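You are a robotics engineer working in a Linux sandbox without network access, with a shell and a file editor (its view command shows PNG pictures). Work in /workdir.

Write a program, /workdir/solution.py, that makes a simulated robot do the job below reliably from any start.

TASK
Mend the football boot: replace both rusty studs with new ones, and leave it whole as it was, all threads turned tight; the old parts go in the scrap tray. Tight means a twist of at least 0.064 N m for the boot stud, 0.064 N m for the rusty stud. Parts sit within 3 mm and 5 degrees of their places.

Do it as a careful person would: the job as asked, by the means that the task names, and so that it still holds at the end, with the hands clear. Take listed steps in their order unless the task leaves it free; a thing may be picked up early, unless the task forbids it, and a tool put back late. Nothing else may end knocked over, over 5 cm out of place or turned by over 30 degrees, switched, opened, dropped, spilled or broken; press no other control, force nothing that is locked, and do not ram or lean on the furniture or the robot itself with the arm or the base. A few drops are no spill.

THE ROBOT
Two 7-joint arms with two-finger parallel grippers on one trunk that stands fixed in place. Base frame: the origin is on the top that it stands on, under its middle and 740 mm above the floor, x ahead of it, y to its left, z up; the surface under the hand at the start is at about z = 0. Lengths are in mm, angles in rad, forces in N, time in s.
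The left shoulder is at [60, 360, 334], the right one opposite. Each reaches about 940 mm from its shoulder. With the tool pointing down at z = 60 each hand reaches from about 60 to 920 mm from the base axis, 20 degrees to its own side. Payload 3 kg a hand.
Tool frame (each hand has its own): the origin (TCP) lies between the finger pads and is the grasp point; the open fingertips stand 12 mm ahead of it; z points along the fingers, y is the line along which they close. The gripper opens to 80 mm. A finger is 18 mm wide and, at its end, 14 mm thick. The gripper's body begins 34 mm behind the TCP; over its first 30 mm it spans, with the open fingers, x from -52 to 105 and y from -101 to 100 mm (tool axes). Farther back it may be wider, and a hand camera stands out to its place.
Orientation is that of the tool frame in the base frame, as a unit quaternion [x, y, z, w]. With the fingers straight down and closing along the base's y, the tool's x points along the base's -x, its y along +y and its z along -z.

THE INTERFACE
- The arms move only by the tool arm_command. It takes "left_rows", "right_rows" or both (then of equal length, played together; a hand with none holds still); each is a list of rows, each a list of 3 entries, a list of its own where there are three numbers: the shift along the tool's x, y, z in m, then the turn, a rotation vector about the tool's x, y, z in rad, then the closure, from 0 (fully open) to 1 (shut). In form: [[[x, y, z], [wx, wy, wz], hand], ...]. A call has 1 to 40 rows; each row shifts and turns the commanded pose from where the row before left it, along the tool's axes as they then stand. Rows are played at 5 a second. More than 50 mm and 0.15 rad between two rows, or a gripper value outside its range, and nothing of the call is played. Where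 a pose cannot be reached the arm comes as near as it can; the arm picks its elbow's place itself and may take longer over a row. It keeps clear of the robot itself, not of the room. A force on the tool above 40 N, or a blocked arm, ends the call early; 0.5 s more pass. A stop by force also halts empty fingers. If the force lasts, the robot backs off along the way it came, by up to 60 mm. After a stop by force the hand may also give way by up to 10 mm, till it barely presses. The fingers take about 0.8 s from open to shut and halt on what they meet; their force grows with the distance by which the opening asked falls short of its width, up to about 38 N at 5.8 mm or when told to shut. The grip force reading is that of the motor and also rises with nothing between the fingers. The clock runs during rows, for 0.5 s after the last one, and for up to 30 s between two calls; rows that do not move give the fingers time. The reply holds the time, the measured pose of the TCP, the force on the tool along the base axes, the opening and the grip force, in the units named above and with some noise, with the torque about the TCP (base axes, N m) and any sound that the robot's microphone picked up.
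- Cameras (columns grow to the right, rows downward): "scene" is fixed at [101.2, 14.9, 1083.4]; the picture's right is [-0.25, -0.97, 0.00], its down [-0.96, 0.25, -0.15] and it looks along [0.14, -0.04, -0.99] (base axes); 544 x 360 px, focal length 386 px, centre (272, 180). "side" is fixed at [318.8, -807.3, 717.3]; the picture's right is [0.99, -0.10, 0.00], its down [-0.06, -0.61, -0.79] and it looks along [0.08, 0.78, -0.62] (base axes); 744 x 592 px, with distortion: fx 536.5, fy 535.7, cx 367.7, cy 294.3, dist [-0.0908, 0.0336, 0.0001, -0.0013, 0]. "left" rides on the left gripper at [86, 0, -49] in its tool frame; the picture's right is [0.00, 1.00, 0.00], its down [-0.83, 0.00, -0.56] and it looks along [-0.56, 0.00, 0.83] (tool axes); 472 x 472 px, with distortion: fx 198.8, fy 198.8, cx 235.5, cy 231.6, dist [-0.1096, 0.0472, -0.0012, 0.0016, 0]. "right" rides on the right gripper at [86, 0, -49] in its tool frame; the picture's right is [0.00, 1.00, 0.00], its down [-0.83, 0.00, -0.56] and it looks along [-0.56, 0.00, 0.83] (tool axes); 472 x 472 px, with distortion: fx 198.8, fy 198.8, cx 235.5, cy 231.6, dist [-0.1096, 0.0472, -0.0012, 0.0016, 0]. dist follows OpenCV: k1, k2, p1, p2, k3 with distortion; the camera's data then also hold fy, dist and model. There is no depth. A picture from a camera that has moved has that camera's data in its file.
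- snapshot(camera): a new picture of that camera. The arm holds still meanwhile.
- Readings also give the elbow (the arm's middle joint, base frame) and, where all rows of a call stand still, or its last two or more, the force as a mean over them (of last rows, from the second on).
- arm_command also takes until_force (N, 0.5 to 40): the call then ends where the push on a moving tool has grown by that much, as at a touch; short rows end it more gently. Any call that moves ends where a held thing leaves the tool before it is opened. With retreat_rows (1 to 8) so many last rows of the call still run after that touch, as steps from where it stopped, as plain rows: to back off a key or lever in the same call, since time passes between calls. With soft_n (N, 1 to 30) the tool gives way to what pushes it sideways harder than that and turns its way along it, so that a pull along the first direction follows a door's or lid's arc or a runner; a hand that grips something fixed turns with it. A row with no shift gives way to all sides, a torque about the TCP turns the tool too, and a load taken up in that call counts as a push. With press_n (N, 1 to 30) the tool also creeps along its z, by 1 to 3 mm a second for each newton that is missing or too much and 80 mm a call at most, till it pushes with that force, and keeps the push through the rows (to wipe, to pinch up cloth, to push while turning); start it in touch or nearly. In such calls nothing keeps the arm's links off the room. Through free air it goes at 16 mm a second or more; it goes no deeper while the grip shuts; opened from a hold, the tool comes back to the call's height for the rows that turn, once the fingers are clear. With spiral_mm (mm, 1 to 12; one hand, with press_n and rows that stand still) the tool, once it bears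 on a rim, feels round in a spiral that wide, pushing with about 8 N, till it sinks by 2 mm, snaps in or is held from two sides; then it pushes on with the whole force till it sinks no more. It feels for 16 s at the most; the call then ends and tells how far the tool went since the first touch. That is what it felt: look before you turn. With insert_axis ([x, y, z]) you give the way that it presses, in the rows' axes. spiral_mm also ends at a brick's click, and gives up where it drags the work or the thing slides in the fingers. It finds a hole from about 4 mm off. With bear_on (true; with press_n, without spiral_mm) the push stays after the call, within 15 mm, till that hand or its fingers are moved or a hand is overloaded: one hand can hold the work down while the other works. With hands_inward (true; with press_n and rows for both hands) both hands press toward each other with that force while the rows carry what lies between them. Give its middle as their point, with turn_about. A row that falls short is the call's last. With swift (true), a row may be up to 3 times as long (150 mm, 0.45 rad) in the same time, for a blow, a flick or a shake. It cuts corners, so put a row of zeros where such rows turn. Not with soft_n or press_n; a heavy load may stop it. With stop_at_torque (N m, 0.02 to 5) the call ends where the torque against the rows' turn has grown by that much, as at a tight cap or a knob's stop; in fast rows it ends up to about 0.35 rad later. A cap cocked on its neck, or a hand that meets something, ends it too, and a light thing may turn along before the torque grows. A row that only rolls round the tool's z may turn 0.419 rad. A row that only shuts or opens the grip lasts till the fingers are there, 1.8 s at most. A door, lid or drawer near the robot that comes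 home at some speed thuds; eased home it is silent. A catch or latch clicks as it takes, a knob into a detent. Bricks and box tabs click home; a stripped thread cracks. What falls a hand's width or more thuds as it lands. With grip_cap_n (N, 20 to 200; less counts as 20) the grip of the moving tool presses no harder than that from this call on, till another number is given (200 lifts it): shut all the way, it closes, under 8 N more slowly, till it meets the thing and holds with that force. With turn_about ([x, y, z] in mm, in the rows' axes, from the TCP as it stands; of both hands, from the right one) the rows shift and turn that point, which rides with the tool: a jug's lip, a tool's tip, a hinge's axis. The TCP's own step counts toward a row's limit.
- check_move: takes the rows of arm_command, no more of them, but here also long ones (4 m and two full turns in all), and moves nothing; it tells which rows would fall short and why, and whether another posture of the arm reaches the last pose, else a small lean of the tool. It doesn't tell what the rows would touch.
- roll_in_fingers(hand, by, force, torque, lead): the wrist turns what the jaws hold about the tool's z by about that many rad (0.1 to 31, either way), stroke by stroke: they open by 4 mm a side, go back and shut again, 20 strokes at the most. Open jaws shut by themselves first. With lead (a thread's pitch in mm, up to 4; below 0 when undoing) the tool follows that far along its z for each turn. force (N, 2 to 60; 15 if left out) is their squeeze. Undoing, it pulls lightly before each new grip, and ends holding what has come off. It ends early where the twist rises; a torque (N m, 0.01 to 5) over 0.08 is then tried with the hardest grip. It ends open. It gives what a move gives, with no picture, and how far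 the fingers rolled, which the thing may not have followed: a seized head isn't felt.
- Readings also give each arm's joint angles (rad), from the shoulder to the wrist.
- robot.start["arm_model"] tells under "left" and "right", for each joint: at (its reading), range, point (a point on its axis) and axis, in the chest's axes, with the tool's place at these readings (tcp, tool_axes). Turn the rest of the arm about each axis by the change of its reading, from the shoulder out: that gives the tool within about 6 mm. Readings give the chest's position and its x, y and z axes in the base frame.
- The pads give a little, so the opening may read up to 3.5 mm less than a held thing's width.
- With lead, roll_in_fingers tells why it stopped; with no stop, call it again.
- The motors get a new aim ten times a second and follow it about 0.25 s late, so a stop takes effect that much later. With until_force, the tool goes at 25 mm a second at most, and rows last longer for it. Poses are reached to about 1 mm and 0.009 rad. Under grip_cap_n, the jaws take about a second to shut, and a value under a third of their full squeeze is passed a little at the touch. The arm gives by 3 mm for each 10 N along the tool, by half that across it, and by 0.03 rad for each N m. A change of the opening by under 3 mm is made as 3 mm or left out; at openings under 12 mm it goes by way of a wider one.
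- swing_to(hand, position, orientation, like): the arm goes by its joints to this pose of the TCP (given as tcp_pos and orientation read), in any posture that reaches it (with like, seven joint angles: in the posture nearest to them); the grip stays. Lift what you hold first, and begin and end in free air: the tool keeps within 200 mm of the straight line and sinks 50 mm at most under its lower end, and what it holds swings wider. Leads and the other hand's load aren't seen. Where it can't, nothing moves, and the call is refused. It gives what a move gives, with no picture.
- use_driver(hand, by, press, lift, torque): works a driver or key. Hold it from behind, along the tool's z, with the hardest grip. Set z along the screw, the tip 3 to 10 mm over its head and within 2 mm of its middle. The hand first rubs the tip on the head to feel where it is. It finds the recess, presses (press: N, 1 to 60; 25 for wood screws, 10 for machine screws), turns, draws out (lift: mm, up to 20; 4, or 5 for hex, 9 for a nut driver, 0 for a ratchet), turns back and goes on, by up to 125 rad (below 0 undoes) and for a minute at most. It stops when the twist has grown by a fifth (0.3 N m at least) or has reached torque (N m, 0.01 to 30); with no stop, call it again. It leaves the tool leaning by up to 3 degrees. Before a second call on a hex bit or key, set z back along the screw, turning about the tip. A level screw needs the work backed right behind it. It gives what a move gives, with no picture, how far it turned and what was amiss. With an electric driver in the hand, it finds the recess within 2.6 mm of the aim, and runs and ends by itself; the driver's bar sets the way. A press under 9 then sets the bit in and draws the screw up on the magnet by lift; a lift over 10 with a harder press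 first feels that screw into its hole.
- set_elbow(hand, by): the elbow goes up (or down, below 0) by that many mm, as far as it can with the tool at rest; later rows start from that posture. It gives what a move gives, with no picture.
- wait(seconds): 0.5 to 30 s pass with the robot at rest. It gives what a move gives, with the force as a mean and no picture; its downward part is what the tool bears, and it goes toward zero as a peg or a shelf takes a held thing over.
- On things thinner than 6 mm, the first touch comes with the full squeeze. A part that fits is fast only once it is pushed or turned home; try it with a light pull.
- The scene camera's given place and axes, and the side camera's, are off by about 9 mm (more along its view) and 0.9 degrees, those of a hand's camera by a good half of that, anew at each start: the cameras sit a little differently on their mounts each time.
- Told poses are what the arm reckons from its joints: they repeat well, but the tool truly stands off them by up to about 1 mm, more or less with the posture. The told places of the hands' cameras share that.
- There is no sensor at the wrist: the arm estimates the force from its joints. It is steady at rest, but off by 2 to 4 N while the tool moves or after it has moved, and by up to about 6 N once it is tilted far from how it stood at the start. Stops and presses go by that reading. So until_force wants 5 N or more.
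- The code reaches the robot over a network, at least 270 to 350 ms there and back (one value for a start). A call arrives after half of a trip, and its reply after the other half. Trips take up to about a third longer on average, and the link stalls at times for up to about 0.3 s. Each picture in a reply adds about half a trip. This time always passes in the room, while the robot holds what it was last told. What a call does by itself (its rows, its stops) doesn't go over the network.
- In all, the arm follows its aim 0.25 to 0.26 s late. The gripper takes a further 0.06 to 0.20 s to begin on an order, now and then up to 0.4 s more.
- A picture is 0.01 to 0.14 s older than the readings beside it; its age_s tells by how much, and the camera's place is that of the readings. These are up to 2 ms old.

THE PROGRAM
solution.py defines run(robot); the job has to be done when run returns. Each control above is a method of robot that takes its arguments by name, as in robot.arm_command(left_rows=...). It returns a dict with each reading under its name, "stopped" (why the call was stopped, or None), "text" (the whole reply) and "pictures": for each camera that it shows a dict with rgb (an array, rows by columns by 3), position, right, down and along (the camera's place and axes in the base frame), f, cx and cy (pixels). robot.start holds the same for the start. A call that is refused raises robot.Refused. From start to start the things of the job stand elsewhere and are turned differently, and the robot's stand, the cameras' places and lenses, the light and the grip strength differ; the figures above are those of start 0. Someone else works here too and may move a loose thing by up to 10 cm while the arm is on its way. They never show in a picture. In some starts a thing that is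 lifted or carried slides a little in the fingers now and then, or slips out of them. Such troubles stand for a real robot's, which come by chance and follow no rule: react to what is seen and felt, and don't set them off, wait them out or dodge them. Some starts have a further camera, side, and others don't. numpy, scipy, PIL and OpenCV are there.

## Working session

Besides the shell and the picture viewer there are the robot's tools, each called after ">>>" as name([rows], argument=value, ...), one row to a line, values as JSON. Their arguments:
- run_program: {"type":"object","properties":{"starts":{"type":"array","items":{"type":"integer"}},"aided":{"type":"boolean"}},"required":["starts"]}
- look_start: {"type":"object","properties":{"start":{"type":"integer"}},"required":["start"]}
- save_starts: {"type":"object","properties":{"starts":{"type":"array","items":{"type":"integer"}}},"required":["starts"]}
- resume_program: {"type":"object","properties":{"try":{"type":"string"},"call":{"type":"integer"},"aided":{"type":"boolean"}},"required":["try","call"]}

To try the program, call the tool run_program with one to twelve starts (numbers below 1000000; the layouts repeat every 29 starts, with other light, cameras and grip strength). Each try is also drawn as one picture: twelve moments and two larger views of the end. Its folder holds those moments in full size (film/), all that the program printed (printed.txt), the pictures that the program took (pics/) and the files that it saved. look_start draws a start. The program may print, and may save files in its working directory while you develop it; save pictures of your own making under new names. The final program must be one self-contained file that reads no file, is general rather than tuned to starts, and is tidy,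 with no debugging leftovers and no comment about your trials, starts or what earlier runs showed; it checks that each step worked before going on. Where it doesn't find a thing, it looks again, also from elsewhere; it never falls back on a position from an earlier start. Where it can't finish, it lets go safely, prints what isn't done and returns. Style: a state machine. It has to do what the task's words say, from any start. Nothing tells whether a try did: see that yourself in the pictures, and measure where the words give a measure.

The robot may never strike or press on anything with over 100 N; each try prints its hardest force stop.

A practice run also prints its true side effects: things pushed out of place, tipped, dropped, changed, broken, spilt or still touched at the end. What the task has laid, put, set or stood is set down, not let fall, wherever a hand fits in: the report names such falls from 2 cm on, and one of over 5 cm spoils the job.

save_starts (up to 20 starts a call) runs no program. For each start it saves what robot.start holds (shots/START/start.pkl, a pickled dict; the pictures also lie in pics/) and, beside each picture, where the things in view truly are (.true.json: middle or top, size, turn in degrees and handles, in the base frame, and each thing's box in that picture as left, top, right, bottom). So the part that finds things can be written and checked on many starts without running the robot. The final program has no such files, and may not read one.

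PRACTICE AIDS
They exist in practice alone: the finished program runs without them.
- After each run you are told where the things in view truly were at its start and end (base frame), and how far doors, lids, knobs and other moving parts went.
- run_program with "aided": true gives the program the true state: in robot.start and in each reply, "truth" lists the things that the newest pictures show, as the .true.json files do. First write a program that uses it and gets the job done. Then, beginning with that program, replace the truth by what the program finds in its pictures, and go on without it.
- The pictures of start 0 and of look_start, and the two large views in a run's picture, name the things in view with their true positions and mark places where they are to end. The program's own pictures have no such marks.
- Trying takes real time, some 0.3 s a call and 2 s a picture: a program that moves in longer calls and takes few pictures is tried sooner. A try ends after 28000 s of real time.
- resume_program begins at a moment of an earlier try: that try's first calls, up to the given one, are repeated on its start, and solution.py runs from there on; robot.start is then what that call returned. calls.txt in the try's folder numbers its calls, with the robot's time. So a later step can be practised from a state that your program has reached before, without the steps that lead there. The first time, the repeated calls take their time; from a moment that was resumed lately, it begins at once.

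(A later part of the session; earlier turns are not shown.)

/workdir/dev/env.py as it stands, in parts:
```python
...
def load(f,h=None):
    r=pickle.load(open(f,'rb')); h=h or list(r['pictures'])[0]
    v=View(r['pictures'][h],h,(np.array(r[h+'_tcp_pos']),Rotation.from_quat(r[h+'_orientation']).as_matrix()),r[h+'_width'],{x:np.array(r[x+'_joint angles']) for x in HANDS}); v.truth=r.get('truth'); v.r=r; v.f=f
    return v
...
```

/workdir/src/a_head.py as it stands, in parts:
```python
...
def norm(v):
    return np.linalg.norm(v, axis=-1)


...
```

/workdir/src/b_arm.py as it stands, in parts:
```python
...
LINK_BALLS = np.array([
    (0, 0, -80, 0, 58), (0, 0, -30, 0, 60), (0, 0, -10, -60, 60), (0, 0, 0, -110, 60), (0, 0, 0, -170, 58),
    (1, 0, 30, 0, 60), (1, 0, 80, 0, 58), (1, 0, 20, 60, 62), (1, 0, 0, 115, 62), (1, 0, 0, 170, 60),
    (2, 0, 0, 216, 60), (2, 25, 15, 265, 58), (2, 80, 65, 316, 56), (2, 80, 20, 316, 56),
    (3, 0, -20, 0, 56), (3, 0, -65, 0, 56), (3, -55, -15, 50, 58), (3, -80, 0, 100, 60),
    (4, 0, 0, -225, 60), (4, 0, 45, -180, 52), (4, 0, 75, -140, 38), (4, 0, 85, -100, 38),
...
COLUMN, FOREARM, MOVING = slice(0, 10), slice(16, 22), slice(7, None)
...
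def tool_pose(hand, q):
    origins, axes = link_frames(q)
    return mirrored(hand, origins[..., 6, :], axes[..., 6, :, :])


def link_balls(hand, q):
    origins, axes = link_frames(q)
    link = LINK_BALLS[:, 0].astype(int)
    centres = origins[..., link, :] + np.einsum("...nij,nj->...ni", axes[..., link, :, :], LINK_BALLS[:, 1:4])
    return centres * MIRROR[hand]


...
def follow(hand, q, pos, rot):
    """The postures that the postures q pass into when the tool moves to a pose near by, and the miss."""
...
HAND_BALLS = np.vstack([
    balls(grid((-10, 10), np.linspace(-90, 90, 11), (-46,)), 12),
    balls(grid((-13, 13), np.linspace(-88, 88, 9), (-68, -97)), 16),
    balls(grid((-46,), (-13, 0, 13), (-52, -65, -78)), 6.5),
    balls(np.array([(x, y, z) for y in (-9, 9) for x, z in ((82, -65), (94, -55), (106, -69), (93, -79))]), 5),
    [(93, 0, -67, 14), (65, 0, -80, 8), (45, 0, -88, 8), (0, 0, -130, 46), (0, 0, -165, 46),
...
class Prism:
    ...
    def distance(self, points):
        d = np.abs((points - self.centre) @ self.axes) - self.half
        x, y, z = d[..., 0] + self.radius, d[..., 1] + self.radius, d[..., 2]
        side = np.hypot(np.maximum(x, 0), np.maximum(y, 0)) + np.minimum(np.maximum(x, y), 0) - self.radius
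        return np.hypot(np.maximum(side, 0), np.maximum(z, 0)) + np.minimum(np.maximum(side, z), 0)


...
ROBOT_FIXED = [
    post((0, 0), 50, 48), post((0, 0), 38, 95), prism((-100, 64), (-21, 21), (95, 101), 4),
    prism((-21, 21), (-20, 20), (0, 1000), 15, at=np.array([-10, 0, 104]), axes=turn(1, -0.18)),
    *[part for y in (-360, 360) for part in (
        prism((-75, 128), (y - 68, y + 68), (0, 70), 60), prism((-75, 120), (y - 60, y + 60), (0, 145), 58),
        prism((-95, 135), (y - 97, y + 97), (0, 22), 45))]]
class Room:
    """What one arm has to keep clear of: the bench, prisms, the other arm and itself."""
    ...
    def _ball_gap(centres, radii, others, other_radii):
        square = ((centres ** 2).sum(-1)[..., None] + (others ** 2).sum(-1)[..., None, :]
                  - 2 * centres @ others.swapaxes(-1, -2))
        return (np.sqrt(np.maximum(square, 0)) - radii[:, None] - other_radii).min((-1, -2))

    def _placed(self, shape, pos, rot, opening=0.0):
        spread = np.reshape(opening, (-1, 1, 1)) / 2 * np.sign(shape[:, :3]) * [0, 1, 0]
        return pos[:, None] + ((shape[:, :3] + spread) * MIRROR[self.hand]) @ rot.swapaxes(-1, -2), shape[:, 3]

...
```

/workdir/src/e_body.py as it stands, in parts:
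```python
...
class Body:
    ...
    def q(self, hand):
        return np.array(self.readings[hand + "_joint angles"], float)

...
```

```bash
cd /workdir; cat src/i_job.py dev/log.py dev/drun.py dev/env.py dev/layouts.py dev/b.sh
```

```text
# ---------------------------------------------------------------- the job

GOOD_MATCH = 0.6
PITCH, TIGHT = 0.8, 0.14                    # mm in a turn, N m
FULL_TURNS = 28.0                           # rad that a stud turns at least before it is home
OVERLOOKS = [((340, 260, 420), (170, 100, 420), (450, 60, 420)),
             ((280, 440, 420), (130, 190, 400), (320, 10, 440), (520, 330, 440))]
UNEXPLORED = [prism((170, 2000), (-2000, 2000), (0, LEAFLET_Z))] + wall_prisms(-330, 760, -700, 700)


class Job:
    """The state machine. Each state is a method that does a step, checks it and returns the next state."""

    def __init__(self, robot):
        self.robot, self.body, self.mounts = robot, Body(robot), {}
        self.boot = self.tray = self.block = None
        self.fixed, self.seats = [], []
        self.loose, self.spots, self.searches = [], [], 0     # studs seen from close by, and from afar only
        self.scrap, self.astray = [], 0                       # rusty studs in the tray, and on their way to it
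        self.hand = self.held = self.seat = None              # held is given in the tool frame

    # ------------------------------------------------------------ what is where

    def prisms(self, *without):
        if not self.boot:
            return UNEXPLORED
        return self.fixed + tray_prisms(self.tray) + [
            thing.prism() for thing in self.seats + self.loose if thing not in without]

    def seats_with(self, stud):
        return [seat for seat in self.seats if seat.stud == stud]

    def floor_at(self, point):
        """The height of what a loose thing at this place lies on."""
        low = np.array([point[0], point[1], 1.0])
        bases = [(boot_prisms(self.boot)[-1], PLATE_Z), (tray_floor(self.tray), TRAY_FLOOR_Z)]
        bases += [(block_prisms(self.block)[0], BLOCK_Z)] if self.block else []
        return max([top for base, top in bases if base.distance(low) < 0], default=0.0)

    def look(self, hand):
        picture = self.robot.snapshot(camera=hand)["pictures"][hand]
        view = View(picture, hand, self.body.pose(hand), self.body.width(hand), {h: self.body.q(h) for h in HANDS})
        view.remount(self.mounts.get(hand, np.zeros(4)))
        return view

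    def go_near(self, goals, without=(), hands=HANDS, short=0):
        self.body.withdraw()
        return self.body.go_near(self.body.plan(goals, self.prisms(*without), hands), short)

    def look_at(self, target, distances, hands=HANDS):
        hand, _ = self.go_near(looks_at(target, self.prisms() + ROBOT_FIXED, distances), hands=hands)
        return self.look(hand)

    def look_round(self, places):
        """Pictures from high over the bench, each hand taking its own side."""
        views = []
        for hand, place in product(HANDS, places):
            try:
                self.go_near(overlooks(*place * MIRROR[other_hand(hand)]), hands=[hand])
            except NoWay:
                continue
            views.append(self.look(hand))
        return views

    def find_tray_again(self, hands=HANDS):
        for distances in ((260, 320, 380), (420, 360)):
            tray, score = find_tray([self.look_at(self.tray.pos + TRAY_RIM_Z * UP, distances, hands)])
            if score > 0.45:
                self.scrap = [tray.pos + (spot - self.tray.pos) for spot in self.scrap]
                self.tray = tray
                return
        raise Trouble("the scrap tray is not to be seen")

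    def note_spots(self, views):
        hiding = self.fixed[:len(boot_prisms(self.boot))] + [seat.prism() for seat in self.seats]
        hiding += [p for p in self.fixed if p.centre[2] > 100] + tray_prisms(self.tray)
        self.spots = [spot for spot in stud_spots(views, hiding, self.floor_at)
                      if tray_floor(self.tray).distance(spot * [1, 1, 0]) > 0]

    # ------------------------------------------------------------ the states

    def survey(self):
        """Finds the boot, the tray and all that is in the way."""
        views = []
        for places in OVERLOOKS:
            views += self.look_round(places)
            for hand in HANDS:
                own = [view for view in views if view.hand == hand]
                if own:
                    self.mounts[hand], _ = find_mount(own[:3])
            for view in views:
                view.remount(self.mounts[view.hand])
            (boot, boot_score), (tray, tray_score) = find_boot(views), find_tray(views)
            places = [boot.point(x, y, SEAT_Z) for x, y in SEATS]
            rust = [coverage(views, "brown", place + rings(6, (3, 6), (3, 12))) for place in places]
            if boot_score > 0.35 and tray_score > 0.35 and sorted(rust)[-2] > 0.4:
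                break
        else:
            raise Trouble("the boot with its rusty studs and the scrap tray are not to be seen")
        (block, block_score), (leaflet, leaflet_score) = find_block(views), find_leaflet(views)
        self.boot, self.tray, self.block = boot, tray, block if block_score > 0.5 else None
        self.fixed = (boot_prisms(boot) + wall_prisms(*find_bench(views)) + (block_prisms(block) if self.block else [])
                      + (leaflet_prisms(leaflet) if leaflet_score > 0.5 else []))
        self.seats = [Seat(place, "rusty" if share >= sorted(rust)[-2] else "good") for place, share in zip(places, rust)]
        self.note_spots(views)
        return self.choose

    def choose(self):
        """Old studs out first, then new ones in. A new stud is stood in the seat that is easiest to get at,
        and handed on from there as long as another seat is empty."""
        missing, standing = self.seats_with("missing"), self.seats_with("standing")
        if self.astray:
            return self.pick
        if self.seats_with("rusty"):
            self.seat = self.seats_with("rusty")[0]
            return self.unscrew
        if standing:
            self.seat = standing[0]
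            return self.unscrew if missing and self.seat is self.door else self.tighten
        return self.pick if missing else self.check

    def unscrew(self):
        """Takes the stud out of a seat."""
        seat, body = self.seat, self.body
        rusty, height = seat.stud == "rusty", 13.5 if seat.stud == "rusty" else 16.0
        self.held = Stud(np.array([0, 0, 12.0]), tool_axes(0), rusty)
        goals = tray_poses(self.held, self.tray, self.scrap) if rusty else top_grasps(self.seats_with("missing")[0].pos, 20)
        onward = {hand: min([12.0] + [way.cost for way in body.plan(goals, self.prisms(), [hand])]) for hand in HANDS}
        hand, _ = self.go_near(top_grasps(seat.pos, height), [seat], onward, short=2)
        self.hand, self.held, self.pick_tilt = hand, None, 0.0
        shift = self.centre_on(hand, seat) if rusty else np.zeros(3)
        steps = body.amend(hand, shift)
        if not body.feel_along(hand, steps, GENTLE, 8):
            raise Trouble("the fingers do not get round the stud")
        for _ in range(6):
            if "come off" in (body.roll(hand, by=-25 if rusty else -4, lead=-PITCH / 2) or ""):
                break
            body.feel_along(hand, [(steps[-1][0] + 0.5 * UP, body.pose(hand)[1])], GENTLE, 8)
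        else:
            raise Trouble("the stud does not come off")
        seat.stud, self.astray = "missing", self.astray + rusty
        body.grip(hand, 0)
        self.held = Stud(np.array([0, 0, 12.0]), tool_axes(0), rusty)
        body.back_out(hand)
        return self.discard if rusty else self.insert

    def centre_on(self, hand, seat):
        """Measures a seat's place by its rusty stud. A hand camera judges best across the fingers,
        so it looks from two sides. Tells how far the place was off."""
        pos, rot = self.body.pose(hand)
        across, offsets = [], []
        for roll in (-0.8, 0.8):
            self.body.glide(hand, [(pos, rot @ turn(2, roll))], BRISK)
            view, middle = self.look(hand), seat.pos + MIDDLE * UP
            stud, match = Patch(view, middle, "brown").fit(upright, middle, (0, 0.5))
            if match < GOOD_MATCH:
                raise Trouble("the rusty stud is not to be made out")
            across.append(unit(np.cross(stud.middle - view.pos, UP))[:2])
            offsets.append(across[-1] @ (stud.pos - seat.pos)[:2])
        shift = np.append(np.linalg.solve(across, offsets), 0)
        seat.pos = seat.pos + shift
        self.body.glide(hand, [(pos, rot)], BRISK)
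        return shift

    def discard(self):
        """Sets the rusty stud down in the tray."""
        hand, body = self.hand, self.body
        for _ in range(4):
            try:
                _, goal = self.go_near(tray_poses(self.held, self.tray, self.scrap), hands=[hand], short=4)
            except NoWay:
                return self.set_down
            tray, score = find_tray([self.look(hand)])
            in_place = score > 0.3 and norm(tray.pos - self.tray.pos) < 18 and abs(np.sin(tray.yaw - self.tray.yaw)) < 0.3
            if in_place and self.lower(hand, goal):
                self.scrap.append(body.pose(hand)[0] * [1, 1, 0])
                self.let_go(goal.opening)
                self.astray -= 1
                return self.choose
            self.find_tray_again([hand])
        raise Trouble("the rusty stud cannot be set down in the tray")

    def lower(self, hand, goal):
        """Lowers what the hand holds till it touches; tells whether that is where it should be."""
        body = self.body
        here = body.pose(hand)[0]
        steps = [pose for pose in body.way_back[hand][:0:-1] if norm(pose[0] - goal.pos) < norm(here - goal.pos) + 1]
        if not body.feel_along(hand, steps, force=8):
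            return False
        body.feel_along(hand, [(goal.pos - 8 * UP, goal.rot)], TOUCHING, 6)
        return norm(body.pose(hand)[0] - goal.pos) < 8

    def let_go(self, opening):
        self.body.grip(self.hand, opening)
        self.held = None
        self.body.back_out(self.hand)

    def search(self):
        """Looks for loose studs again, each time from elsewhere."""
        views = self.look_round(OVERLOOKS[self.searches % 2])
        self.searches += 1
        for x, y in ((-90, 90), (70, 90), (70, -90), (-90, -90)) if self.searches % 3 == 0 else ():
            try:
                views.append(self.look_at(self.boot.point(x, y), (260, 320)))
            except NoWay:
                continue
        tray, score = find_tray(views)
        self.tray, self.loose = tray if score > 0.35 else self.tray, []
        self.note_spots(views)
        return self.choose

    def inspect(self, spot):
        """Looks at a place from close by and notes the loose studs round it."""
        view = self.look_at(spot, (140, 180, 230, 290))
        near = [speck for speck in specks(view, self.floor_at) if norm(speck - spot) < 110]
        self.loose = [stud for stud in self.loose if norm(stud.middle - spot) > 18]
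        for point in [spot] + near:
            if all(norm(point - stud.middle) > 15 for stud in self.loose) and in_sight(view, point, self.fixed, 0):
                stud, match = fit_loose(view, point, self.floor_at(point))
                if match > GOOD_MATCH and tray_floor(self.tray).distance(point * [1, 1, 0]) > 0:
                    self.loose.append(stud)
        self.spots = [other for other in self.spots if all(norm(other - stud.middle) > 18 for stud in self.loose)]

    def wanted_studs(self):
        rusty = self.astray > 0
        needed = self.astray or len(self.seats_with("missing"))
        while self.spots and sum(stud.rusty == rusty for stud in self.loose) < needed:
            try:
                self.inspect(self.spots.pop(0))
            except NoWay:
                continue
        return [stud for stud in self.loose if stud.rusty == rusty]

    def grasps(self, studs):
        """Approaches to loose studs: those that allow fitting one at once if any is easy, else those to fetch one."""
        self.body.withdraw()
        fitting, fetching = [], []
        for stud in studs:
            if not stud.rusty and abs(stud.axis[2]) < 0.5:
                fitting += self.body.plan(noted(fitting_grasps(stud), (stud, True)), self.prisms(stud))
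        fitting = [approach for approach in fitting if approach.cost < 3.5]
        for stud in studs if not fitting else ():
            goals = [goal for hand in HANDS for goal in fetching_grasps(stud, Room(hand, self.prisms(stud), PARKED[0]))]
            fetching += self.body.plan(noted(goals, (stud, False)), self.prisms(stud))
        return sorted(fitting + fetching, key=lambda approach: approach.cost)

    def pick(self):
        """Takes up a loose stud."""
        body, studs = self.body, self.wanted_studs()
        if not studs:
            if self.searches >= 6:
                raise Trouble("a loose stud is not to be found")
            return self.search
        hand, goal = body.go_near(self.grasps(studs), short=2)
        stud, fitting = goal.note
        view, shift = self.look(hand), np.zeros(3)
        if in_sight(view, stud.middle, self.fixed, 0):
            again, match = fit_loose(view, stud.middle, self.floor_at(stud.middle))
            if match < 0.45 or norm(again.middle - stud.middle) > 7:
                self.inspect(stud.middle)
                return self.choose
            shift = goal.rot[:, 1] * (goal.rot[:, 1] @ (again.middle - stud.middle))
        self.loose.remove(stud)
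        self.spots.insert(0, stud.middle)
        if not body.feel_along(hand, body.amend(hand, shift), GENTLE, 8):
            raise Trouble("the fingers do not get round the stud")
        width = body.grip(hand, 0)
        self.hand, self.held = hand, stud.seen_from(*body.pose(hand))
        self.held.pos[1] = -MIDDLE * self.held.axis[1]
        self.pick_tilt = np.degrees(np.arcsin(goal.rot[2, 0]))
        body.back_out(hand)
        self.spots.pop(0)
        if fitting and width < CORNERS + 0.5:
            return self.insert
        return self.discard if stud.rusty else self.set_down

    def set_down(self):
        """Lays the held stud on an open part of the bench, where it is easy to take up again."""
        hand, prisms = self.hand, self.prisms()
        spots = grid(np.arange(200, 561, 40), np.arange(-560, 561, 40), (0,))
        high = np.min([p.distance(spots + 60 * UP) for p in prisms + ROBOT_FIXED if p.centre[2] > 20], 0)
        low = np.min([p.distance(spots) for p in prisms], 0)
        merit = np.minimum(high, 190) + np.minimum(low, 100) - norm(spots - [330, 0, 0]) / 10
        goals = []
        for _ in range(4):
            spot = spots[merit.argmax()]
            merit[norm(spots - spot) < 120] = -np.inf
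            trials = [goal for yaw in YAWS[::2] for goal in noted(fitting_grasps(lying(spot + FLATS / 2 * UP, yaw)), yaw)]
            holds = [hold for h in HANDS for hold in footholds(Room(h, prisms, PARKED[0]), trials, PARKED[0], 12)]
            for yaw in YAWS:
                rot = tool_axes(yaw, self.pick_tilt)
< truncated lines 294-411 >
...s:norm(s.middle-p)) if S else None
def run(robot):
    robot=Logged(robot); job=Job(robot); state=job.survey; n=0
    g=globals(); fl=g['fit_loose']
    def fit2(view,middle,floor):
        s,m=fl(view,middle,floor); t=near_true(robot,s.middle)
        log('  fit %.2f'%m,s.middle.round(),'ax',s.axis.round(1),'rusty' if s.rusty else '','' if t is None else 'err %s tool %s ang %.0f'%((s.middle-t.middle).round(1),((s.middle-t.middle)@view.pose[1]).round(1),np.degrees(np.arccos(min(1,abs(s.axis@t.axis))))))
        return s,m
    g['fit_loose']=fit2
    gn=job.body.go_near
    def gn2(A,short=0):
        h,goal=gn(A,short); a=[a for a in A if a.goal is goal and a.room.hand==h][0]
        log('  near',h[0],'#%d/%d c%.1f'%([x is a for x in A].index(True),len(A),a.cost),goal.pos.round(),'y%.0f t%.0f o%.0f n%d'%(np.degrees(bearing(goal.rot[:,0])),np.degrees(np.arcsin(goal.rot[2,0])),goal.opening,len(a.path)))
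        return h,goal
    job.body.go_near=gn2
    bo=job.body.back_out
    def bo2(h):
        had=len(job.body.way_back[h])>1; bo(h)
        if had and job.held is not None and h==job.hand and robot.truth:
            job.look(h); t=near_true(robot,job.body.pose(h)[0]).seen_from(*job.body.pose(h))
            log('  held',job.held.pos.round(1),job.held.axis.round(2),'true',t.pos.round(1),t.axis.round(2),'w',job.body.width(h))
    job.body.back_out=bo2
    while state and n<40:
        n+=1; log('##',state.__name__,'call',robot.n,'t%.0f'%job.body.readings['time'])
        try:
            was=state.__name__; state=state()
            if was in('survey','unscrew') and robot.truth: log('  seats',[(s.stud,(s.pos-near_true(robot,s.pos+6*UP).pos)[:2].round(1).tolist(),s.pos.round(1).tolist()) for s in job.seats if s.stud!='good'],'spots',[s.round().tolist() for s in job.spots[:4]],job.mounts)
        except Trouble as e:
            log('TROUBLE',e); print('TROUBLE',was,robot.n,e); break
        except Exception:
            traceback.print_exc(); break
    if state is None: job.park()
import glob,os,sys
os.chdir('/workdir')
exec(''.join(open(f).read() for f in sorted(glob.glob('src/[a-y]_*.py'))+['dev/log.py']))
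sys.path.insert(0,'/workdir/dev'); from mont import mont
exec(open('dev/layouts.py').read())
def load(f,h=None):
    r=pickle.load(open(f,'rb')); h=h or list(r['pictures'])[0]
    v=View(r['pictures'][h],h,(np.array(r[h+'_tcp_pos']),Rotation.from_quat(r[h+'_orientation']).as_matrix()),r[h+'_width'],{x:np.array(r[x+'_joint angles']) for x in HANDS}); v.truth=r.get('truth'); v.r=r; v.f=f
    return v
def run_views(d,calib=True):
    V=[load(f) for f in sorted(glob.glob(d+'/s[0-9]*.pkl'))]
    if os.path.exists(d+'/tags.pkl'):
        i,tags=pickle.load(open(d+'/tags.pkl','rb'))
        for v in V: v.tag=tags.get(int(v.f[-7:-4]),''); v.layout=i
    if calib:
        for h in HANDS:
            vs=[v for v in V if v.hand==h]
            if not vs: continue
            m,s=find_mount(vs[:3])
            for v in vs: v.remount(m); v.mount=m
    return V
def crop(v,X,half=40,s=4,pts=None,lines=None):
    u=v.project(np.asarray(X,float)); x0,y0=int(u[0])-half,int(u[1])-half
    M=np.array([[s,0,-x0*s+(s-1)/2],[0,s,-y0*s+(s-1)/2]],float)
    im=cv2.warpAffine(np.ascontiguousarray(v.picture['rgb'][:,:,::-1]),M,(2*half*s,2*half*s),flags=cv2.INTER_CUBIC)
    for P,c in (pts or []):
        for p in np.asarray(P).reshape(-1,2)*s+M[:,2]: cv2.circle(im,(int(round(p[0])),int(round(p[1]))),1,c,-1)
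    return im

LAYOUTS={0: {'boot': [246.0, 0.0, 1.5707963267948966], 'tray': [201.0, 206.0, -2.91469985083053], 'leaf': [555.0, -12.0, 0.0], 'studs': [([312.74, -394.05, 8.0], [[-0.4695, 0.0, -0.8829], [-0.8829, -0.0, 0.4695], [0.0, 1.0, 0.0]]), ([342.82, -357.26, 8.0], [[-0.809, 0.0, -0.5878], [-0.5878, -0.0, 0.809], [0.0, 1.0, 0.0]])], 'walls': [-54.0, 866.0, -690.0, 700.0]}, 1: {'boot': [196.0, 50.0, 1.5707963267948966], 'tray': [265.0, 351.0, -1.4835298641951802], 'leaf': [396.0, -75.0, 0.06981317007977318], 'studs': [([145.52, -179.55, 8.0], [[0.0698, -0.0, 0.9976], [0.9976, 0.0, -0.0698], [0.0, 1.0, 0.0]]), ([119.64, -70.94, 8.0], [[-0.9135, 0.0, -0.4067], [-0.4067, -0.0, 0.9135], [0.0, 1.0, 0.0]])], 'walls': [-104.0, 816.0, -640.0, 750.0]}, 2: {'boot': [246.0, 200.0, 1.5707963267948966], 'tray': [368.0, 431.0, -1.2740903539558606], 'leaf': [496.0, 142.0, 0.017453292519943295], 'studs': [([149.34, 159.51, 8.0], [[-0.9986, 0.0, -0.0523], [-0.0523, -0.0, 0.9986], [0.0, 1.0, 0.0]]), ([160.32, 127.52, 8.0], [[0.6947, -0.0, 0.7193], [0.7193, 0.0, -0.6947], [0.0, 1.0, 0.0]])], 'walls': [-54.0, 866.0, -490.0, 900.0]}, 3: {'boot': [246.0, -100.0, 1.5707963267948966], 'tray': [278.0, 187.0, -0.9948376736367679], 'leaf': [514.0, -198.0, -0.3141592653589793], 'studs': [([180.06, -229.36, 8.0], [[0.4067, -0.0, 0.9135], [0.9135, 0.0, -0.4067], [0.0, 1.0, 0.0]]), ([372.12, -159.0, 8.0], [[0.6157, 0.0, -0.788], [-0.788, 0.0, -0.6157], [0.0, 1.0, 0.0]])], 'walls': [-54.0, 866.0, -790.0, 600.0]}, 4: {'boot': [246.0, 100.0, 1.5707963267948966], 'tray': [428.0, 312.0, -1.7453292519943295], 'leaf': [470.0, -6.0, -0.17453292519943295], 'studs': [([349.54, -88.68, 8.0], [[-0.1045, -0.0, 0.9945], [0.9945, -0.0, 0.1045], [0.0, 1.0, 0.0]]), ([231.17, -199.65, 8.0], [[0.6691, -0.0, 0.7431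], [0.7431, 0.0, -0.6691], [0.0, 1.0, 0.0]])], 'walls': [-54.0, 866.0, -590.0, 800.0]}, 5: {'boot': [246.0, 0.0, 1.5707963267948966], 'tray': [248.0, 274.0, -1.3264502315156905], 'leaf': [475.0, 159.0, -0.24434609527920614], 'studs': [([126.02, -28.58, 8.0], [[0.9877, 0.0, -0.1564], [-0.1564, 0.0, -0.9877], [0.0, 1.0, 0.0]]), ([134.37, -106.61, 8.0], [[0.829, -0.0, 0.5592], [0.5592, 0.0, -0.829], [0.0, 1.0, 0.0]])], 'walls': [-54.0, 866.0, -690.0, 700.0]}, 6: {'boot': [196.0, 0.0, 1.5707963267948966], 'tray': [350.0, 258.0, -1.5533430342749532], 'leaf': [432.0, 96.0, -0.05235987755982989], 'studs': [([241.81, 84.91, 20.0], [[0.6018, -0.0, 0.7986], [0.7986, 0.0, -0.6018], [0.0, 1.0, 0.0]]), ([360.85, -271.69, 8.0], [[-0.8746, -0.0, 0.4848], [0.4848, -0.0, 0.8746], [0.0, 1.0, 0.0]])], 'walls': [-104.0, 816.0, -690.0, 700.0]}, 7: {'boot': [246.0, 0.0, 1.5707963267948966], 'tray': [229.0, 250.0, -0.8552113334772214], 'leaf': [563.0, 66.0, -0.10471975511965978], 'studs': [([327.88, 26.0, 8.0], [[0.6157, -0.0, 0.788], [0.788, 0.0, -0.6157], [0.0, 1.0, 0.0]]), ([235.15, -259.31, 8.0], [[0.8746, 0.0, -0.4848], [-0.4848, 0.0, -0.8746], [0.0, 1.0, 0.0]])], 'walls': [-54.0, 866.0, -690.0, 700.0]}, 8: {'boot': [246.0, -100.0, 1.5707963267948966], 'tray': [430.0, 169.0, -1.5184364492350666], 'leaf': [596.0, -79.0, 0.03490658503988659], 'studs': [([393.44, -247.9, 8.0], [[-0.1392, 0.0, -0.9903], [-0.9903, -0.0, 0.1392], [0.0, 1.0, 0.0]]), ([112.54, -114.68, 8.0], [[-0.1045, -0.0, 0.9945], [0.9945, -0.0, 0.1045], [0.0, 1.0, 0.0]])], 'walls': [-54.0, 866.0, -790.0, 600.0]}, 9: {'boot': [246.0, 0.0, 1.5707963267948966], 'tray': [211.0, 280.0, -2.129301687433082], 'leaf': [487.0, 16.0, 0.22689280275926285], 'studs': [([157.76, -48.38, 8.0], [[-0.9816, -0.0, 0.1908], [0.1908, -0.0, 0.9816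], [0.0, 1.0, 0.0]]), ([297.61, -195.63, 8.0], [[-0.5592, -0.0, 0.829], [0.829, -0.0, 0.5592], [0.0, 1.0, 0.0]])], 'walls': [-54.0, 866.0, -690.0, 700.0]}, 10: {'boot': [246.0, 0.0, 1.5707963267948966], 'tray': [317.0, 323.0, -2.129301687433082], 'leaf': [571.0, 56.0, -0.29670597283903605], 'studs': [([223.81, -350.91, 8.0], [[-0.6018, -0.0, 0.7986], [0.7986, -0.0, 0.6018], [0.0, 1.0, 0.0]]), ([334.32, -193.48, 8.0], [[0.6947, -0.0, 0.7193], [0.7193, 0.0, -0.6947], [0.0, 1.0, 0.0]])], 'walls': [-54.0, 866.0, -690.0, 700.0]}, 11: {'boot': [246.0, 0.0, 1.5707963267948966], 'tray': [316.0, 326.0, -1.3962634015954636], 'leaf': [519.0, 108.0, 0.17453292519943295], 'studs': [([334.02, -201.58, 8.0], [[0.9877, 0.0, -0.1564], [-0.1564, 0.0, -0.9877], [0.0, 1.0, 0.0]]), ([386.0, -282.88, 8.0], [[0.788, -0.0, 0.6157], [0.6157, 0.0, -0.788], [0.0, 1.0, 0.0]])], 'walls': [-54.0, 866.0, -690.0, 700.0]}, 12: {'boot': [246.0, -100.0, 1.5707963267948966], 'tray': [287.0, 218.0, -2.2165681500327987], 'leaf': [454.0, -186.0, -0.03490658503988659], 'studs': [([312.09, -215.05, 8.0], [[-0.7771, 0.0, -0.6293], [-0.6293, -0.0, 0.7771], [0.0, 1.0, 0.0]]), ([170.28, -156.68, 8.0], [[-0.2588, 0.0, -0.9659], [-0.9659, -0.0, 0.2588], [0.0, 1.0, 0.0]])], 'walls': [-54.0, 866.0, -790.0, 600.0]}, 13: {'boot': [246.0, 0.0, 1.5707963267948966], 'tray': [262.0, 337.0, -0.9948376736367679], 'leaf': [505.0, 4.0, 0.22689280275926285], 'studs': [([237.43, -334.69, 8.0], [[0.9703, -0.0, 0.2419], [0.2419, 0.0, -0.9703], [0.0, 1.0, 0.0]]), ([142.13, -69.6, 8.0], [[0.9848, 0.0, -0.1736], [-0.1736, 0.0, -0.9848], [0.0, 1.0, 0.0]])], 'walls': [-54.0, 866.0, -690.0, 700.0]}, 14: {'boot': [246.0, -50.0, 1.5707963267948966], 'tray': [284.0, 266.0, -1.7453292519943295], 'leaf': [574.0, 16.0, -0.3141592653589793], 'studs':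 [([219.39, -213.37, 8.0], [[0.5592, 0.0, -0.829], [-0.829, 0.0, -0.5592], [0.0, 1.0, 0.0]]), ([398.46, -289.67, 8.0], [[0.9744, 0.0, -0.225], [-0.225, 0.0, -0.9744], [0.0, 1.0, 0.0]])], 'walls': [-54.0, 866.0, -740.0, 650.0]}, 15: {'boot': [246.0, 100.0, 1.5707963267948966], 'tray': [327.0, 338.0, -1.6580627893946132], 'leaf': [459.0, 31.0, 0.15707963267948966], 'studs': [([366.37, -258.61, 8.0], [[0.829, -0.0, 0.5592], [0.5592, 0.0, -0.829], [0.0, 1.0, 0.0]]), ([180.05, -98.74, 8.0], [[-0.8829, 0.0, -0.4695], [-0.4695, -0.0, 0.8829], [0.0, 1.0, 0.0]])], 'walls': [-54.0, 866.0, -590.0, 800.0]}, 16: {'boot': [254.0, 0.0, -1.5707963267948966], 'tray': [349.0, -210.0, 0.2617993877991494], 'leaf': None, 'studs': [([221.03, 141.57, 8.0], [[-0.3746, 0.0, -0.9272], [-0.9272, -0.0, 0.3746], [0.0, 1.0, 0.0]]), ([288.48, 166.45, 8.0], [[0.0698, 0.0, -0.9976], [-0.9976, 0.0, -0.0698], [0.0, 1.0, 0.0]])], 'walls': [-366.0, 554.0, -700.0, 690.0]}, 17: {'boot': [246.0, 50.0, 1.5707963267948966], 'tray': [361.0, 249.0, -1.7976891295541595], 'leaf': [574.0, 86.0, 0.0], 'studs': [([329.82, 42.98, 8.0], [[0.766, -0.0, 0.6428], [0.6428, 0.0, -0.766], [0.0, 1.0, 0.0]]), ([275.11, -130.5, 8.0], [[-0.9998, 0.0, -0.0175], [-0.0175, -0.0, 0.9998], [0.0, 1.0, 0.0]])], 'walls': [-54.0, 866.0, -640.0, 750.0]}, 18: {'boot': [246.0, 0.0, 1.5707963267948966], 'tray': [413.0, 308.0, -1.0122909661567112], 'leaf': [520.0, 5.0, 0.06981317007977318], 'studs': [([341.75, -46.21, 8.0], [[0.2756, -0.0, 0.9613], [0.9613, 0.0, -0.2756], [0.0, 1.0, 0.0]]), ([360.0, -202.5, 8.0], [[-1.0, 0.0, -0.0], [-0.0, -0.0, 1.0], [0.0, 1.0, 0.0]])], 'walls': [-54.0, 866.0, -690.0, 700.0]}, 19: {'boot': [246.0, 0.0, 1.5707963267948966], 'tray': [438.0, 266.0, -1.064650843716541], 'leaf': [489.0, -48.0, -0.19198621771937624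], 'studs': [([367.36, 27.94, 8.0], [[0.9135, -0.0, 0.4067], [0.4067, 0.0, -0.9135], [0.0, 1.0, 0.0]]), ([149.85, -37.12, 8.0], [[-0.3256, -0.0, 0.9455], [0.9455, -0.0, 0.3256], [0.0, 1.0, 0.0]])], 'walls': [-54.0, 866.0, -690.0, 700.0]}, 20: {'boot': [246.0, -100.0, 1.5707963267948966], 'tray': [162.0, 103.0, 2.321287905152458], 'leaf': [461.0, -68.0, -0.17453292519943295], 'studs': [([383.87, -445.6, 8.0], [[0.9848, -0.0, 0.1736], [0.1736, 0.0, -0.9848], [0.0, 1.0, 0.0]]), ([371.34, -114.49, 8.0], [[-0.9986, 0.0, -0.0523], [-0.0523, -0.0, 0.9986], [0.0, 1.0, 0.0]])], 'walls': [-54.0, 866.0, -790.0, 600.0]}, 21: {'boot': [246.0, -200.0, 1.5707963267948966], 'tray': [245.0, 68.0, -1.361356816555577], 'leaf': None, 'studs': [([220.65, -488.83, 8.0], [[-0.7431, -0.0, 0.6691], [0.6691, -0.0, 0.7431], [0.0, 1.0, 0.0]]), ([152.32, -195.28, 8.0], [[-0.9659, -0.0, 0.2588], [0.2588, -0.0, 0.9659], [0.0, 1.0, 0.0]])], 'walls': [-54.0, 866.0, -890.0, 500.0]}, 22: {'boot': [246.0, 0.0, 1.5707963267948966], 'tray': [399.0, 270.0, -1.0471975511965976], 'leaf': [568.0, 31.0, 0.10471975511965978], 'studs': [([308.54, -349.68, 8.0], [[-0.1045, -0.0, 0.9945], [0.9945, -0.0, 0.1045], [0.0, 1.0, 0.0]]), ([359.24, -345.38, 8.0], [[-0.9816, 0.0, -0.1908], [-0.1908, -0.0, 0.9816], [0.0, 1.0, 0.0]])], 'walls': [-54.0, 866.0, -690.0, 700.0]}, 23: {'boot': [246.0, 100.0, 1.5707963267948966], 'tray': [323.0, 336.0, -0.9250245035569946], 'leaf': [469.0, -1.0, 0.10471975511965978], 'studs': [([391.79, 10.95, 8.0], [[0.454, 0.0, -0.891], [-0.891, 0.0, -0.454], [0.0, 1.0, 0.0]]), ([205.57, -173.03, 8.0], [[-0.9272, -0.0, 0.3746], [0.3746, -0.0, 0.9272], [0.0, 1.0, 0.0]])], 'walls': [-54.0, 866.0, -590.0, 800.0]}, 24: {'boot': [246.0, -50.0, 1.5707963267948966], 'tray': [419.0, 170.0, -1.6231562043547265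], 'leaf': [581.0, -96.0, -0.2617993877991494], 'studs': [([368.85, -142.69, 8.0], [[-0.8746, -0.0, 0.4848], [0.4848, -0.0, 0.8746], [0.0, 1.0, 0.0]]), ([315.36, -234.06, 8.0], [[0.9135, -0.0, 0.4067], [0.4067, 0.0, -0.9135], [0.0, 1.0, 0.0]])], 'walls': [-54.0, 866.0, -740.0, 650.0]}, 25: {'boot': [196.0, -50.0, 1.5707963267948966], 'tray': [268.0, 200.0, -1.4486232791552935], 'leaf': [408.0, 76.0, -0.2617993877991494], 'studs': [([175.97, -274.43, 8.0], [[-0.3746, -0.0, 0.9272], [0.9272, -0.0, 0.3746], [0.0, 1.0, 0.0]]), ([315.85, -196.84, 8.0], [[-0.8988, 0.0, -0.4384], [-0.4384, -0.0, 0.8988], [0.0, 1.0, 0.0]])], 'walls': [-104.0, 816.0, -740.0, 650.0]}, 26: {'boot': [146.0, -50.0, 1.5707963267948966], 'tray': [284.0, 259.0, -1.4835298641951802], 'leaf': [436.0, -83.0, 0.15707963267948966], 'studs': [([252.37, -201.61, 8.0], [[0.829, -0.0, 0.5592], [0.5592, 0.0, -0.829], [0.0, 1.0, 0.0]]), ([294.79, -329.25, 8.0], [[-0.9613, 0.0, -0.2756], [-0.2756, -0.0, 0.9613], [0.0, 1.0, 0.0]])], 'walls': [-154.0, 766.0, -740.0, 650.0]}, 27: {'boot': [246.0, 100.0, 1.5707963267948966], 'tray': [398.0, 37.0, 1.7278759594743862], 'leaf': [514.0, 37.0, -0.13962634015954636], 'studs': [([245.68, -181.46, 8.0], [[-0.9945, 0.0, -0.1045], [-0.1045, -0.0, 0.9945], [0.0, 1.0, 0.0]]), ([212.64, -189.94, 8.0], [[-0.9135, 0.0, -0.4067], [-0.4067, -0.0, 0.9135], [0.0, 1.0, 0.0]])], 'walls': [-54.0, 866.0, -590.0, 800.0]}, 28: {'boot': [246.0, 0.0, 1.5707963267948966], 'tray': [252.0, 303.0, -0.9599310885968813], 'leaf': [536.0, -135.0, 0.20943951023931956], 'studs': [([338.18, -26.02, 8.0], [[0.766, 0.0, -0.6428], [-0.6428, 0.0, -0.766], [0.0, 1.0, 0.0]]), ([387.0, -271.0, 19.5], [[0.8988, 0.4384, 0.0], [0.4384, -0.8988, -0.0], [0.0, 0.0, -1.0]])], 'walls': [-54.0, 866.0, -690.0, 700.0]}}
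def layout_of(truth):
    best=None
    for i,L in LAYOUTS.items():
        pts=[np.array(s[0])+np.array(s[1])[:,2]*6.5 for s in L['studs']]+[np.array([*L['tray'][:2],4])]
        n=sum(any(norm(np.array(t.get('centre',t.get('top')))-p)<3 for t in truth) for p in pts)
        if best is None or n>best[0]: best=(n,i)
    return best[1]
def layout(i):
    L=LAYOUTS[i]; P=lambda v: None if v is None else Place(np.array([v[0],v[1],0.]),v[2])
    return P(L['boot']),P(L['tray']),P(L['leaf']),[Stud(np.array(p),np.array(R)) for p,R in L['studs']],L['walls']
#!/bin/bash
# usage: b.sh files...   (concatenates into solution.py)
cd /workdir; cat "$@" > solution.py; python3 -c "import ast;ast.parse(open('solution.py').read())"; wc -l solution.py
```

```bash
cd /workdir; sed -n 280,362p src/i_job.py; cat dev/log.py; sed -n 1,6p dev/drun.py; cat runs/024_start29/calls.txt | sed -n 30,42p | cut -c1-200; ls runs/024_start29 runs/024_start29/film
```

```text
        """Lays the held stud on an open part of the bench, where it is easy to take up again."""
        hand, prisms = self.hand, self.prisms()
        spots = grid(np.arange(200, 561, 40), np.arange(-560, 561, 40), (0,))
        high = np.min([p.distance(spots + 60 * UP) for p in prisms + ROBOT_FIXED if p.centre[2] > 20], 0)
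        low = np.min([p.distance(spots) for p in prisms], 0)
        merit = np.minimum(high, 190) + np.minimum(low, 100) - norm(spots - [330, 0, 0]) / 10
        goals = []
        for _ in range(4):
            spot = spots[merit.argmax()]
            merit[norm(spots - spot) < 120] = -np.inf
            trials = [goal for yaw in YAWS[::2] for goal in noted(fitting_grasps(lying(spot + FLATS / 2 * UP, yaw)), yaw)]
            holds = [hold for h in HANDS for hold in footholds(Room(h, prisms, PARKED[0]), trials, PARKED[0], 12)]
            for yaw in YAWS:
                rot = tool_axes(yaw, self.pick_tilt)
                if abs(rot[2] @ self.held.axis) > 0.7:
                    rot = tool_axes(yaw, 42 if self.pick_tilt < 6 else -28)
                ease = [min([4.0] + [least for least, _, goal, _ in holds
                                     if np.cos(goal.note - bearing(rot @ self.held.axis) - off) > 0.95])
                        for off in (-0.5, 0, 0.5)]
                lowest = max(-(self.held.points() @ rot[2]).min(), TIP_AHEAD * -rot[2, 2] + FINGER_HALF * abs(rot[2, 0]))
                goals.append(Goal(spot + (lowest + FLOOR_GAP) * UP, rot, np.mean(ease), 36.0))
        _, goal = self.go_near(goals, hands=[hand], short=1)
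        if not self.lower(hand, goal):
            raise Trouble("something is in the way of setting the stud down")
        self.spots.insert(0, goal.pos * [1, 1, 0] + FLATS / 2 * UP)
        self.let_go(goal.opening)
        self.inspect(self.spots.pop(0))
        return self.choose

    def insert(self):
        """Stands the held stud in an empty seat."""
        hand, body = self.hand, self.body
        from_above = self.held.axis[2] < -0.7
        seats = [seat for seat in self.seats_with("missing") if not (from_above and seat is self.seat)] or [self.seat]
        goals = [goal for seat in seats for goal in noted(standing_poses(self.held, seat.pos), seat)]
        _, goal = self.go_near(goals, hands=[hand], short=1)
        seat = goal.note
        if not self.lower(hand, goal):
            raise Trouble("the stud does not come to rest on its seat")
        rot = body.pose(hand)[1]
        body.play(hand, [STILL] * 3, press_n=6, spiral_mm=5, insert_axis=(-UP @ rot).tolist())
        body.amend(hand, (body.pose(hand)[0] - goal.pos) * [1, 1, 0])
        seat.stud, self.door = "standing", None if from_above else seat
        self.let_go(goal.opening)
        return self.choose

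    def tighten(self):
        """Screws a standing stud home."""
        seat, body = self.seat, self.body
        hand, goal = self.go_near(top_grasps(seat.pos, 17.0), [seat], short=2)
        if not body.feel_along(hand, body.amend(hand, np.zeros(3)), GENTLE, 8):
            raise Trouble("the fingers do not get round the stud")
        turned = 0.0
        for _ in range(6):
            stopped = body.roll(hand, by=25, lead=PITCH, torque=TIGHT) or ""
            rolled = abs(body.readings["fingers rolled"])
            turned += rolled
            if "torque" in stopped and rolled < 1.0:
                break
        else:
            raise Trouble("the stud does not get tight")
        body.grip(hand, goal.opening)
        body.back_out(hand)
        if turned < FULL_TURNS:
            raise Trouble("the stud jams before it is home")
        seat.stud = "good"
        return self.choose

    def check(self):
        self.look_at(self.boot.pos + SEAT_Z * UP, (220, 280))
        self.look_at(self.tray.pos + TRAY_RIM_Z * UP, (160, 220, 280))
        return None

    def park(self):
        self.body.withdraw()
        for hand in HANDS:
            self.body.swing(Room(hand, self.prisms(), self.body.q(other_hand(hand))), PARKED[0], self.body.width(hand))


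def noted(goals, note):
    for goal in goals:
        goal.note = note
    return goals

# ======== dev logging
import pickle, time
np.set_printoptions(precision=2, suppress=True, linewidth=200)
def log(*a):
    with open('log.txt','a') as f: print(*a,file=f)
class Logged:
    def __init__(s, robot):
        s.r=robot; s.start=robot.start; s.Refused=robot.Refused; s.n=0; s.last=robot.start; s.truth=robot.start.get('truth'); s.quiet=True
    def __getattr__(s, name):
        def f(**k):
            s.n+=1
            try: r=getattr(s.r,name)(**k)
            except s.Refused as e:
                log(f'[{s.n}] {name} REFUSED',str(e)[:200]); raise
            if name=='snapshot':
                s.truth=r.get('truth')
                pickle.dump({**{a:b for a,b in s.last.items() if a!='arm_model'},**r},open(f's{s.n:03d}.pkl','wb'))
                log(f'[{s.n}] snap',k['camera']); return r
            if name=='check_move': return r
            s.last=r
            h=k.get('hand') or ('left' if 'left_rows' in k else 'right')
            extra=[l for l in r['text'].split('\n') if l.strip() and not l.startswith(('left_','chest','right_','left j','right j','time'))]
            opt={a:b for a,b in k.items() if a not in('hand','left_rows','right_rows','position','orientation','like')}
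            n=len(k.get(h+'_rows',[])) or ''
            dq='dq %.2f'%np.abs(np.array(k['like'])-r[h+'_joint angles']).max() if 'like' in k else ''
            log(f'[{s.n}] t{r["time"]:.0f} {name[:5]} {h[0]} {n} {opt or ""} ->',r[h+'_tcp_pos'],'w',r[h+'_width'],'F',r[h+'_force'],dq,*extra,*(['q',np.array(r[h+'_joint angles'])] if dq else []))
            return r
        return f
def true_studs(truth):
    out=[]
    for t in truth:
        if 'stud' in t['name']:
            R=turn(2,np.radians(t['yaw']))@turn(0,np.radians(t['tilt']))
            out.append(Stud(np.array(t['centre'],float)-R[:,2]*6.5,R,t['name']=='rusty stud'))
    return out
def show(robot,near,rad=40):
    print('   truth',[(t['name'][:5],t['centre'],t['yaw'],t['tilt'],t['foot_top_z']) for t in robot.truth if 'stud' in t['name'] and norm(np.array(t['centre'])-near)<rad])
def held(robot,b,h):
    p,R=b.pose(h)
    for s in true_studs(robot.truth):
        if norm(s.pos-p)<28: print('   in tool: base',(s.pos-p)@R,'axis',s.axis@R,'x',s.rot[:,0]@R,'world',s.pos,s.axis)

# ======== dev run
import traceback
def tstuds(robot): return true_studs(robot.truth or [])
def near_true(robot,p):
    S=tstuds(robot)
30 232.2 s roll_in_fingers
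31 233.2 s arm_command
32 236.1 s arm_command
33 236.4 s snapshot
34 241.6 s swing_to
35 245.4 s swing_to
36 249.0 s swing_to
37 252.8 s arm_command
38 253.2 s snapshot
39 255.1 s arm_command
40 256.1 s arm_command
41 260.6 s arm_command
42 260.9 s snapshot
runs/024_start29:
calls.txt
film
film.png
log.txt
pics
printed.txt
s003.pkl
s005.pkl
s007.pkl
s010.pkl
s012.pkl
s014.pkl
s021.pkl
s023.pkl
s033.pkl
s038.pkl
s042.pkl
s045.pkl
s049.pkl
s053.pkl
s056.pkl
s060.pkl
s064.pkl
s067.pkl
s071.pkl
solution.py

runs/024_start29/film:
00_0s.png
01_13s.png
02_18s.png
03_36s.png
04_45s.png
05_116s.png
06_188s.png
07_245s.png
08_261s.png
09_294s.png
10_312s.png
11_343s.png
```

View /workdir/runs/024_start29/film/11_343s.png

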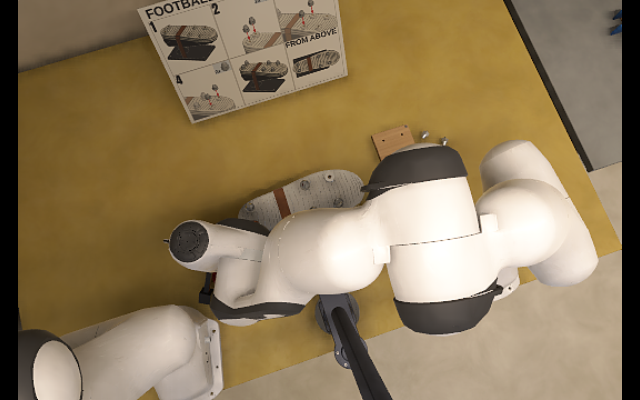

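```bash
cd /workdir; cat > tmp/c1.py <<'E'
exec(open('/workdir/dev/env.py').read())
for n in (38,49,60,71):
    v=load(f'runs/024_start29/s{n:03d}.pkl'); q=v.q['right']; print(q, v.q['left'], v.r['right_elbow'])
    pos,rot=tool_pose('right',q)
    for dz in (0,-8,-20,-45):
        q2,_=follow('right',q[None],pos+[0,0,dz],rot)
        L=link_balls('right',q2)[0]; r=LINK_BALLS[:,4]
        d=np.array([p.distance(L)-r for p in ROBOT_FIXED]); i=np.unravel_index(d[:,7:].argmin(),d[:,7:].shape)
        room=Room('right',[],v.q['left'])
        hand,hr=room._placed(HAND_BALLS,*tool_pose('right',q2))
        dd=norm(L[:,None]-room.other[:,:3])-r[:,None]-room.other[:,3]; j=np.unravel_index(dd.argmin(),dd.shape)
        dh=norm(hand[0][:,None]-room.other[:,:3])-hr[:,None]-room.other[:,3]; k=np.unravel_index(dh.argmin(),dh.shape)
        df=np.array([p.distance(hand[0])-hr for p in ROBOT_FIXED]); m=np.unravel_index(df.argmin(),df.shape)
        print(dz,'fixed',d[:,7:].min().round(1),i[0],i[1]+7,'other',dd.min().round(1),j,'hand-other',dh.min().round(1),k,'hand-fixed',df.min().round(1),m,'own',room._ball_gap(hand[:, :-5], hr[:-5], L[None, FOREARM], r[FOREARM]))
E
OMP_NUM_THREADS=1 python3 tmp/c1.py
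```

```text
[ 1.7   0.54 -0.34  2.15  0.3   0.41  1.67] [ 0.01 -0.3  -0.01  1.64 -0.    1.61 -0.78] [57.0, -128.6, 565.1]
0 fixed 68.6 3 12 other 45.6 (np.int64(23), np.int64(6)) hand-other 51.7 (np.int64(73), np.int64(4)) hand-fixed 45.7 (np.int64(8), np.int64(73)) own [161.64]
-8 fixed 65.0 3 12 other 48.7 (np.int64(23), np.int64(6)) hand-other 53.9 (np.int64(73), np.int64(4)) hand-fixed 45.7 (np.int64(8), np.int64(73)) own [162.04]
-20 fixed 59.9 3 12 other 54.0 (np.int64(23), np.int64(6)) hand-other 58.0 (np.int64(73), np.int64(4)) hand-fixed 45.7 (np.int64(8), np.int64(73)) own [162.62]
-45 fixed 49.8 3 12 other 63.0 (np.int64(22), np.int64(6)) hand-other 69.8 (np.int64(73), np.int64(4)) hand-fixed 41.1 (np.int64(7), np.int64(73)) own [163.73]
[ 1.7   0.54 -0.34  2.14  0.28  0.41  1.68] [ 0.01 -0.3  -0.01  1.64 -0.    1.61 -0.78] [58.0, -128.9, 564.7]
0 fixed 68.4 3 12 other 45.2 (np.int64(23), np.int64(6)) hand-other 51.2 (np.int64(73), np.int64(4)) hand-fixed 45.0 (np.int64(8), np.int64(73)) own [161.13]
-8 fixed 64.8 3 12 other 48.4 (np.int64(23), np.int64(6)) hand-other 53.4 (np.int64(73), np.int64(4)) hand-fixed 45.0 (np.int64(8), np.int64(73)) own [161.52]
-20 fixed 59.7 3 12 other 53.1 (np.int64(27), np.int64(6)) hand-other 57.6 (np.int64(73), np.int64(4)) hand-fixed 45.0 (np.int64(8), np.int64(73)) own [162.08]
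-45 fixed 49.7 3 12 other 61.6 (np.int64(27), np.int64(6)) hand-other 69.6 (np.int64(73), np.int64(4)) hand-fixed 40.2 (np.int64(7), np.int64(73)) own [163.17]
[ 1.69  0.54 -0.33  2.14  0.28  0.42  1.68] [ 0.01 -0.3  -0.01  1.64 -0.    1.61 -0.78] [59.9, -129.0, 565.0]
0 fixed 69.5 3 12 other 44.8 (np.int64(23), np.int64(6)) hand-other 51.2 (np.int64(73), np.int64(4)) hand-fixed 45.1 (np.int64(8), np.int64(73)) own [161.19]
-8 fixed 66.0 3 12 other 47.9 (np.int64(23), np.int64(6)) hand-other 53.4 (np.int64(73), np.int64(4)) hand-fixed 45.1 (np.int64(8), np.int64(73)) own [161.59]
-20 fixed 60.9 3 12 other 53.3 (np.int64(23), np.int64(6)) hand-other 57.6 (np.int64(73), np.int64(4)) hand-fixed 45.1 (np.int64(8), np.int64(73)) own [162.16]
-45 fixed 51.0 3 12 other 62.5 (np.int64(27), np.int64(6)) hand-other 69.5 (np.int64(73), np.int64(4)) hand-fixed 40.5 (np.int64(7), np.int64(73)) own [163.26]
[ 1.72  0.55 -0.36  2.14  0.3   0.41  1.67] [ 0.01 -0.3  -0.01  1.64 -0.    1.61 -0.78] [55.1, -128.0, 564.1]
0 fixed 66.7 3 12 other 44.1 (np.int64(23), np.int64(6)) hand-other 50.4 (np.int64(73), np.int64(4)) hand-fixed 44.3 (np.int64(8), np.int64(73)) own [161.58]
-8 fixed 63.1 3 12 other 47.3 (np.int64(23), np.int64(6)) hand-other 52.6 (np.int64(73), np.int64(4)) hand-fixed 44.3 (np.int64(8), np.int64(73)) own [161.99]
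-20 fixed 57.9 3 12 other 52.6 (np.int64(23), np.int64(6)) hand-other 56.9 (np.int64(73), np.int64(4)) hand-fixed 44.3 (np.int64(8), np.int64(73)) own [162.57]
-45 fixed 47.8 3 12 other 61.3 (np.int64(27), np.int64(6)) hand-other 68.8 (np.int64(73), np.int64(4)) hand-fixed 39.7 (np.int64(7), np.int64(73)) own [163.69]
```

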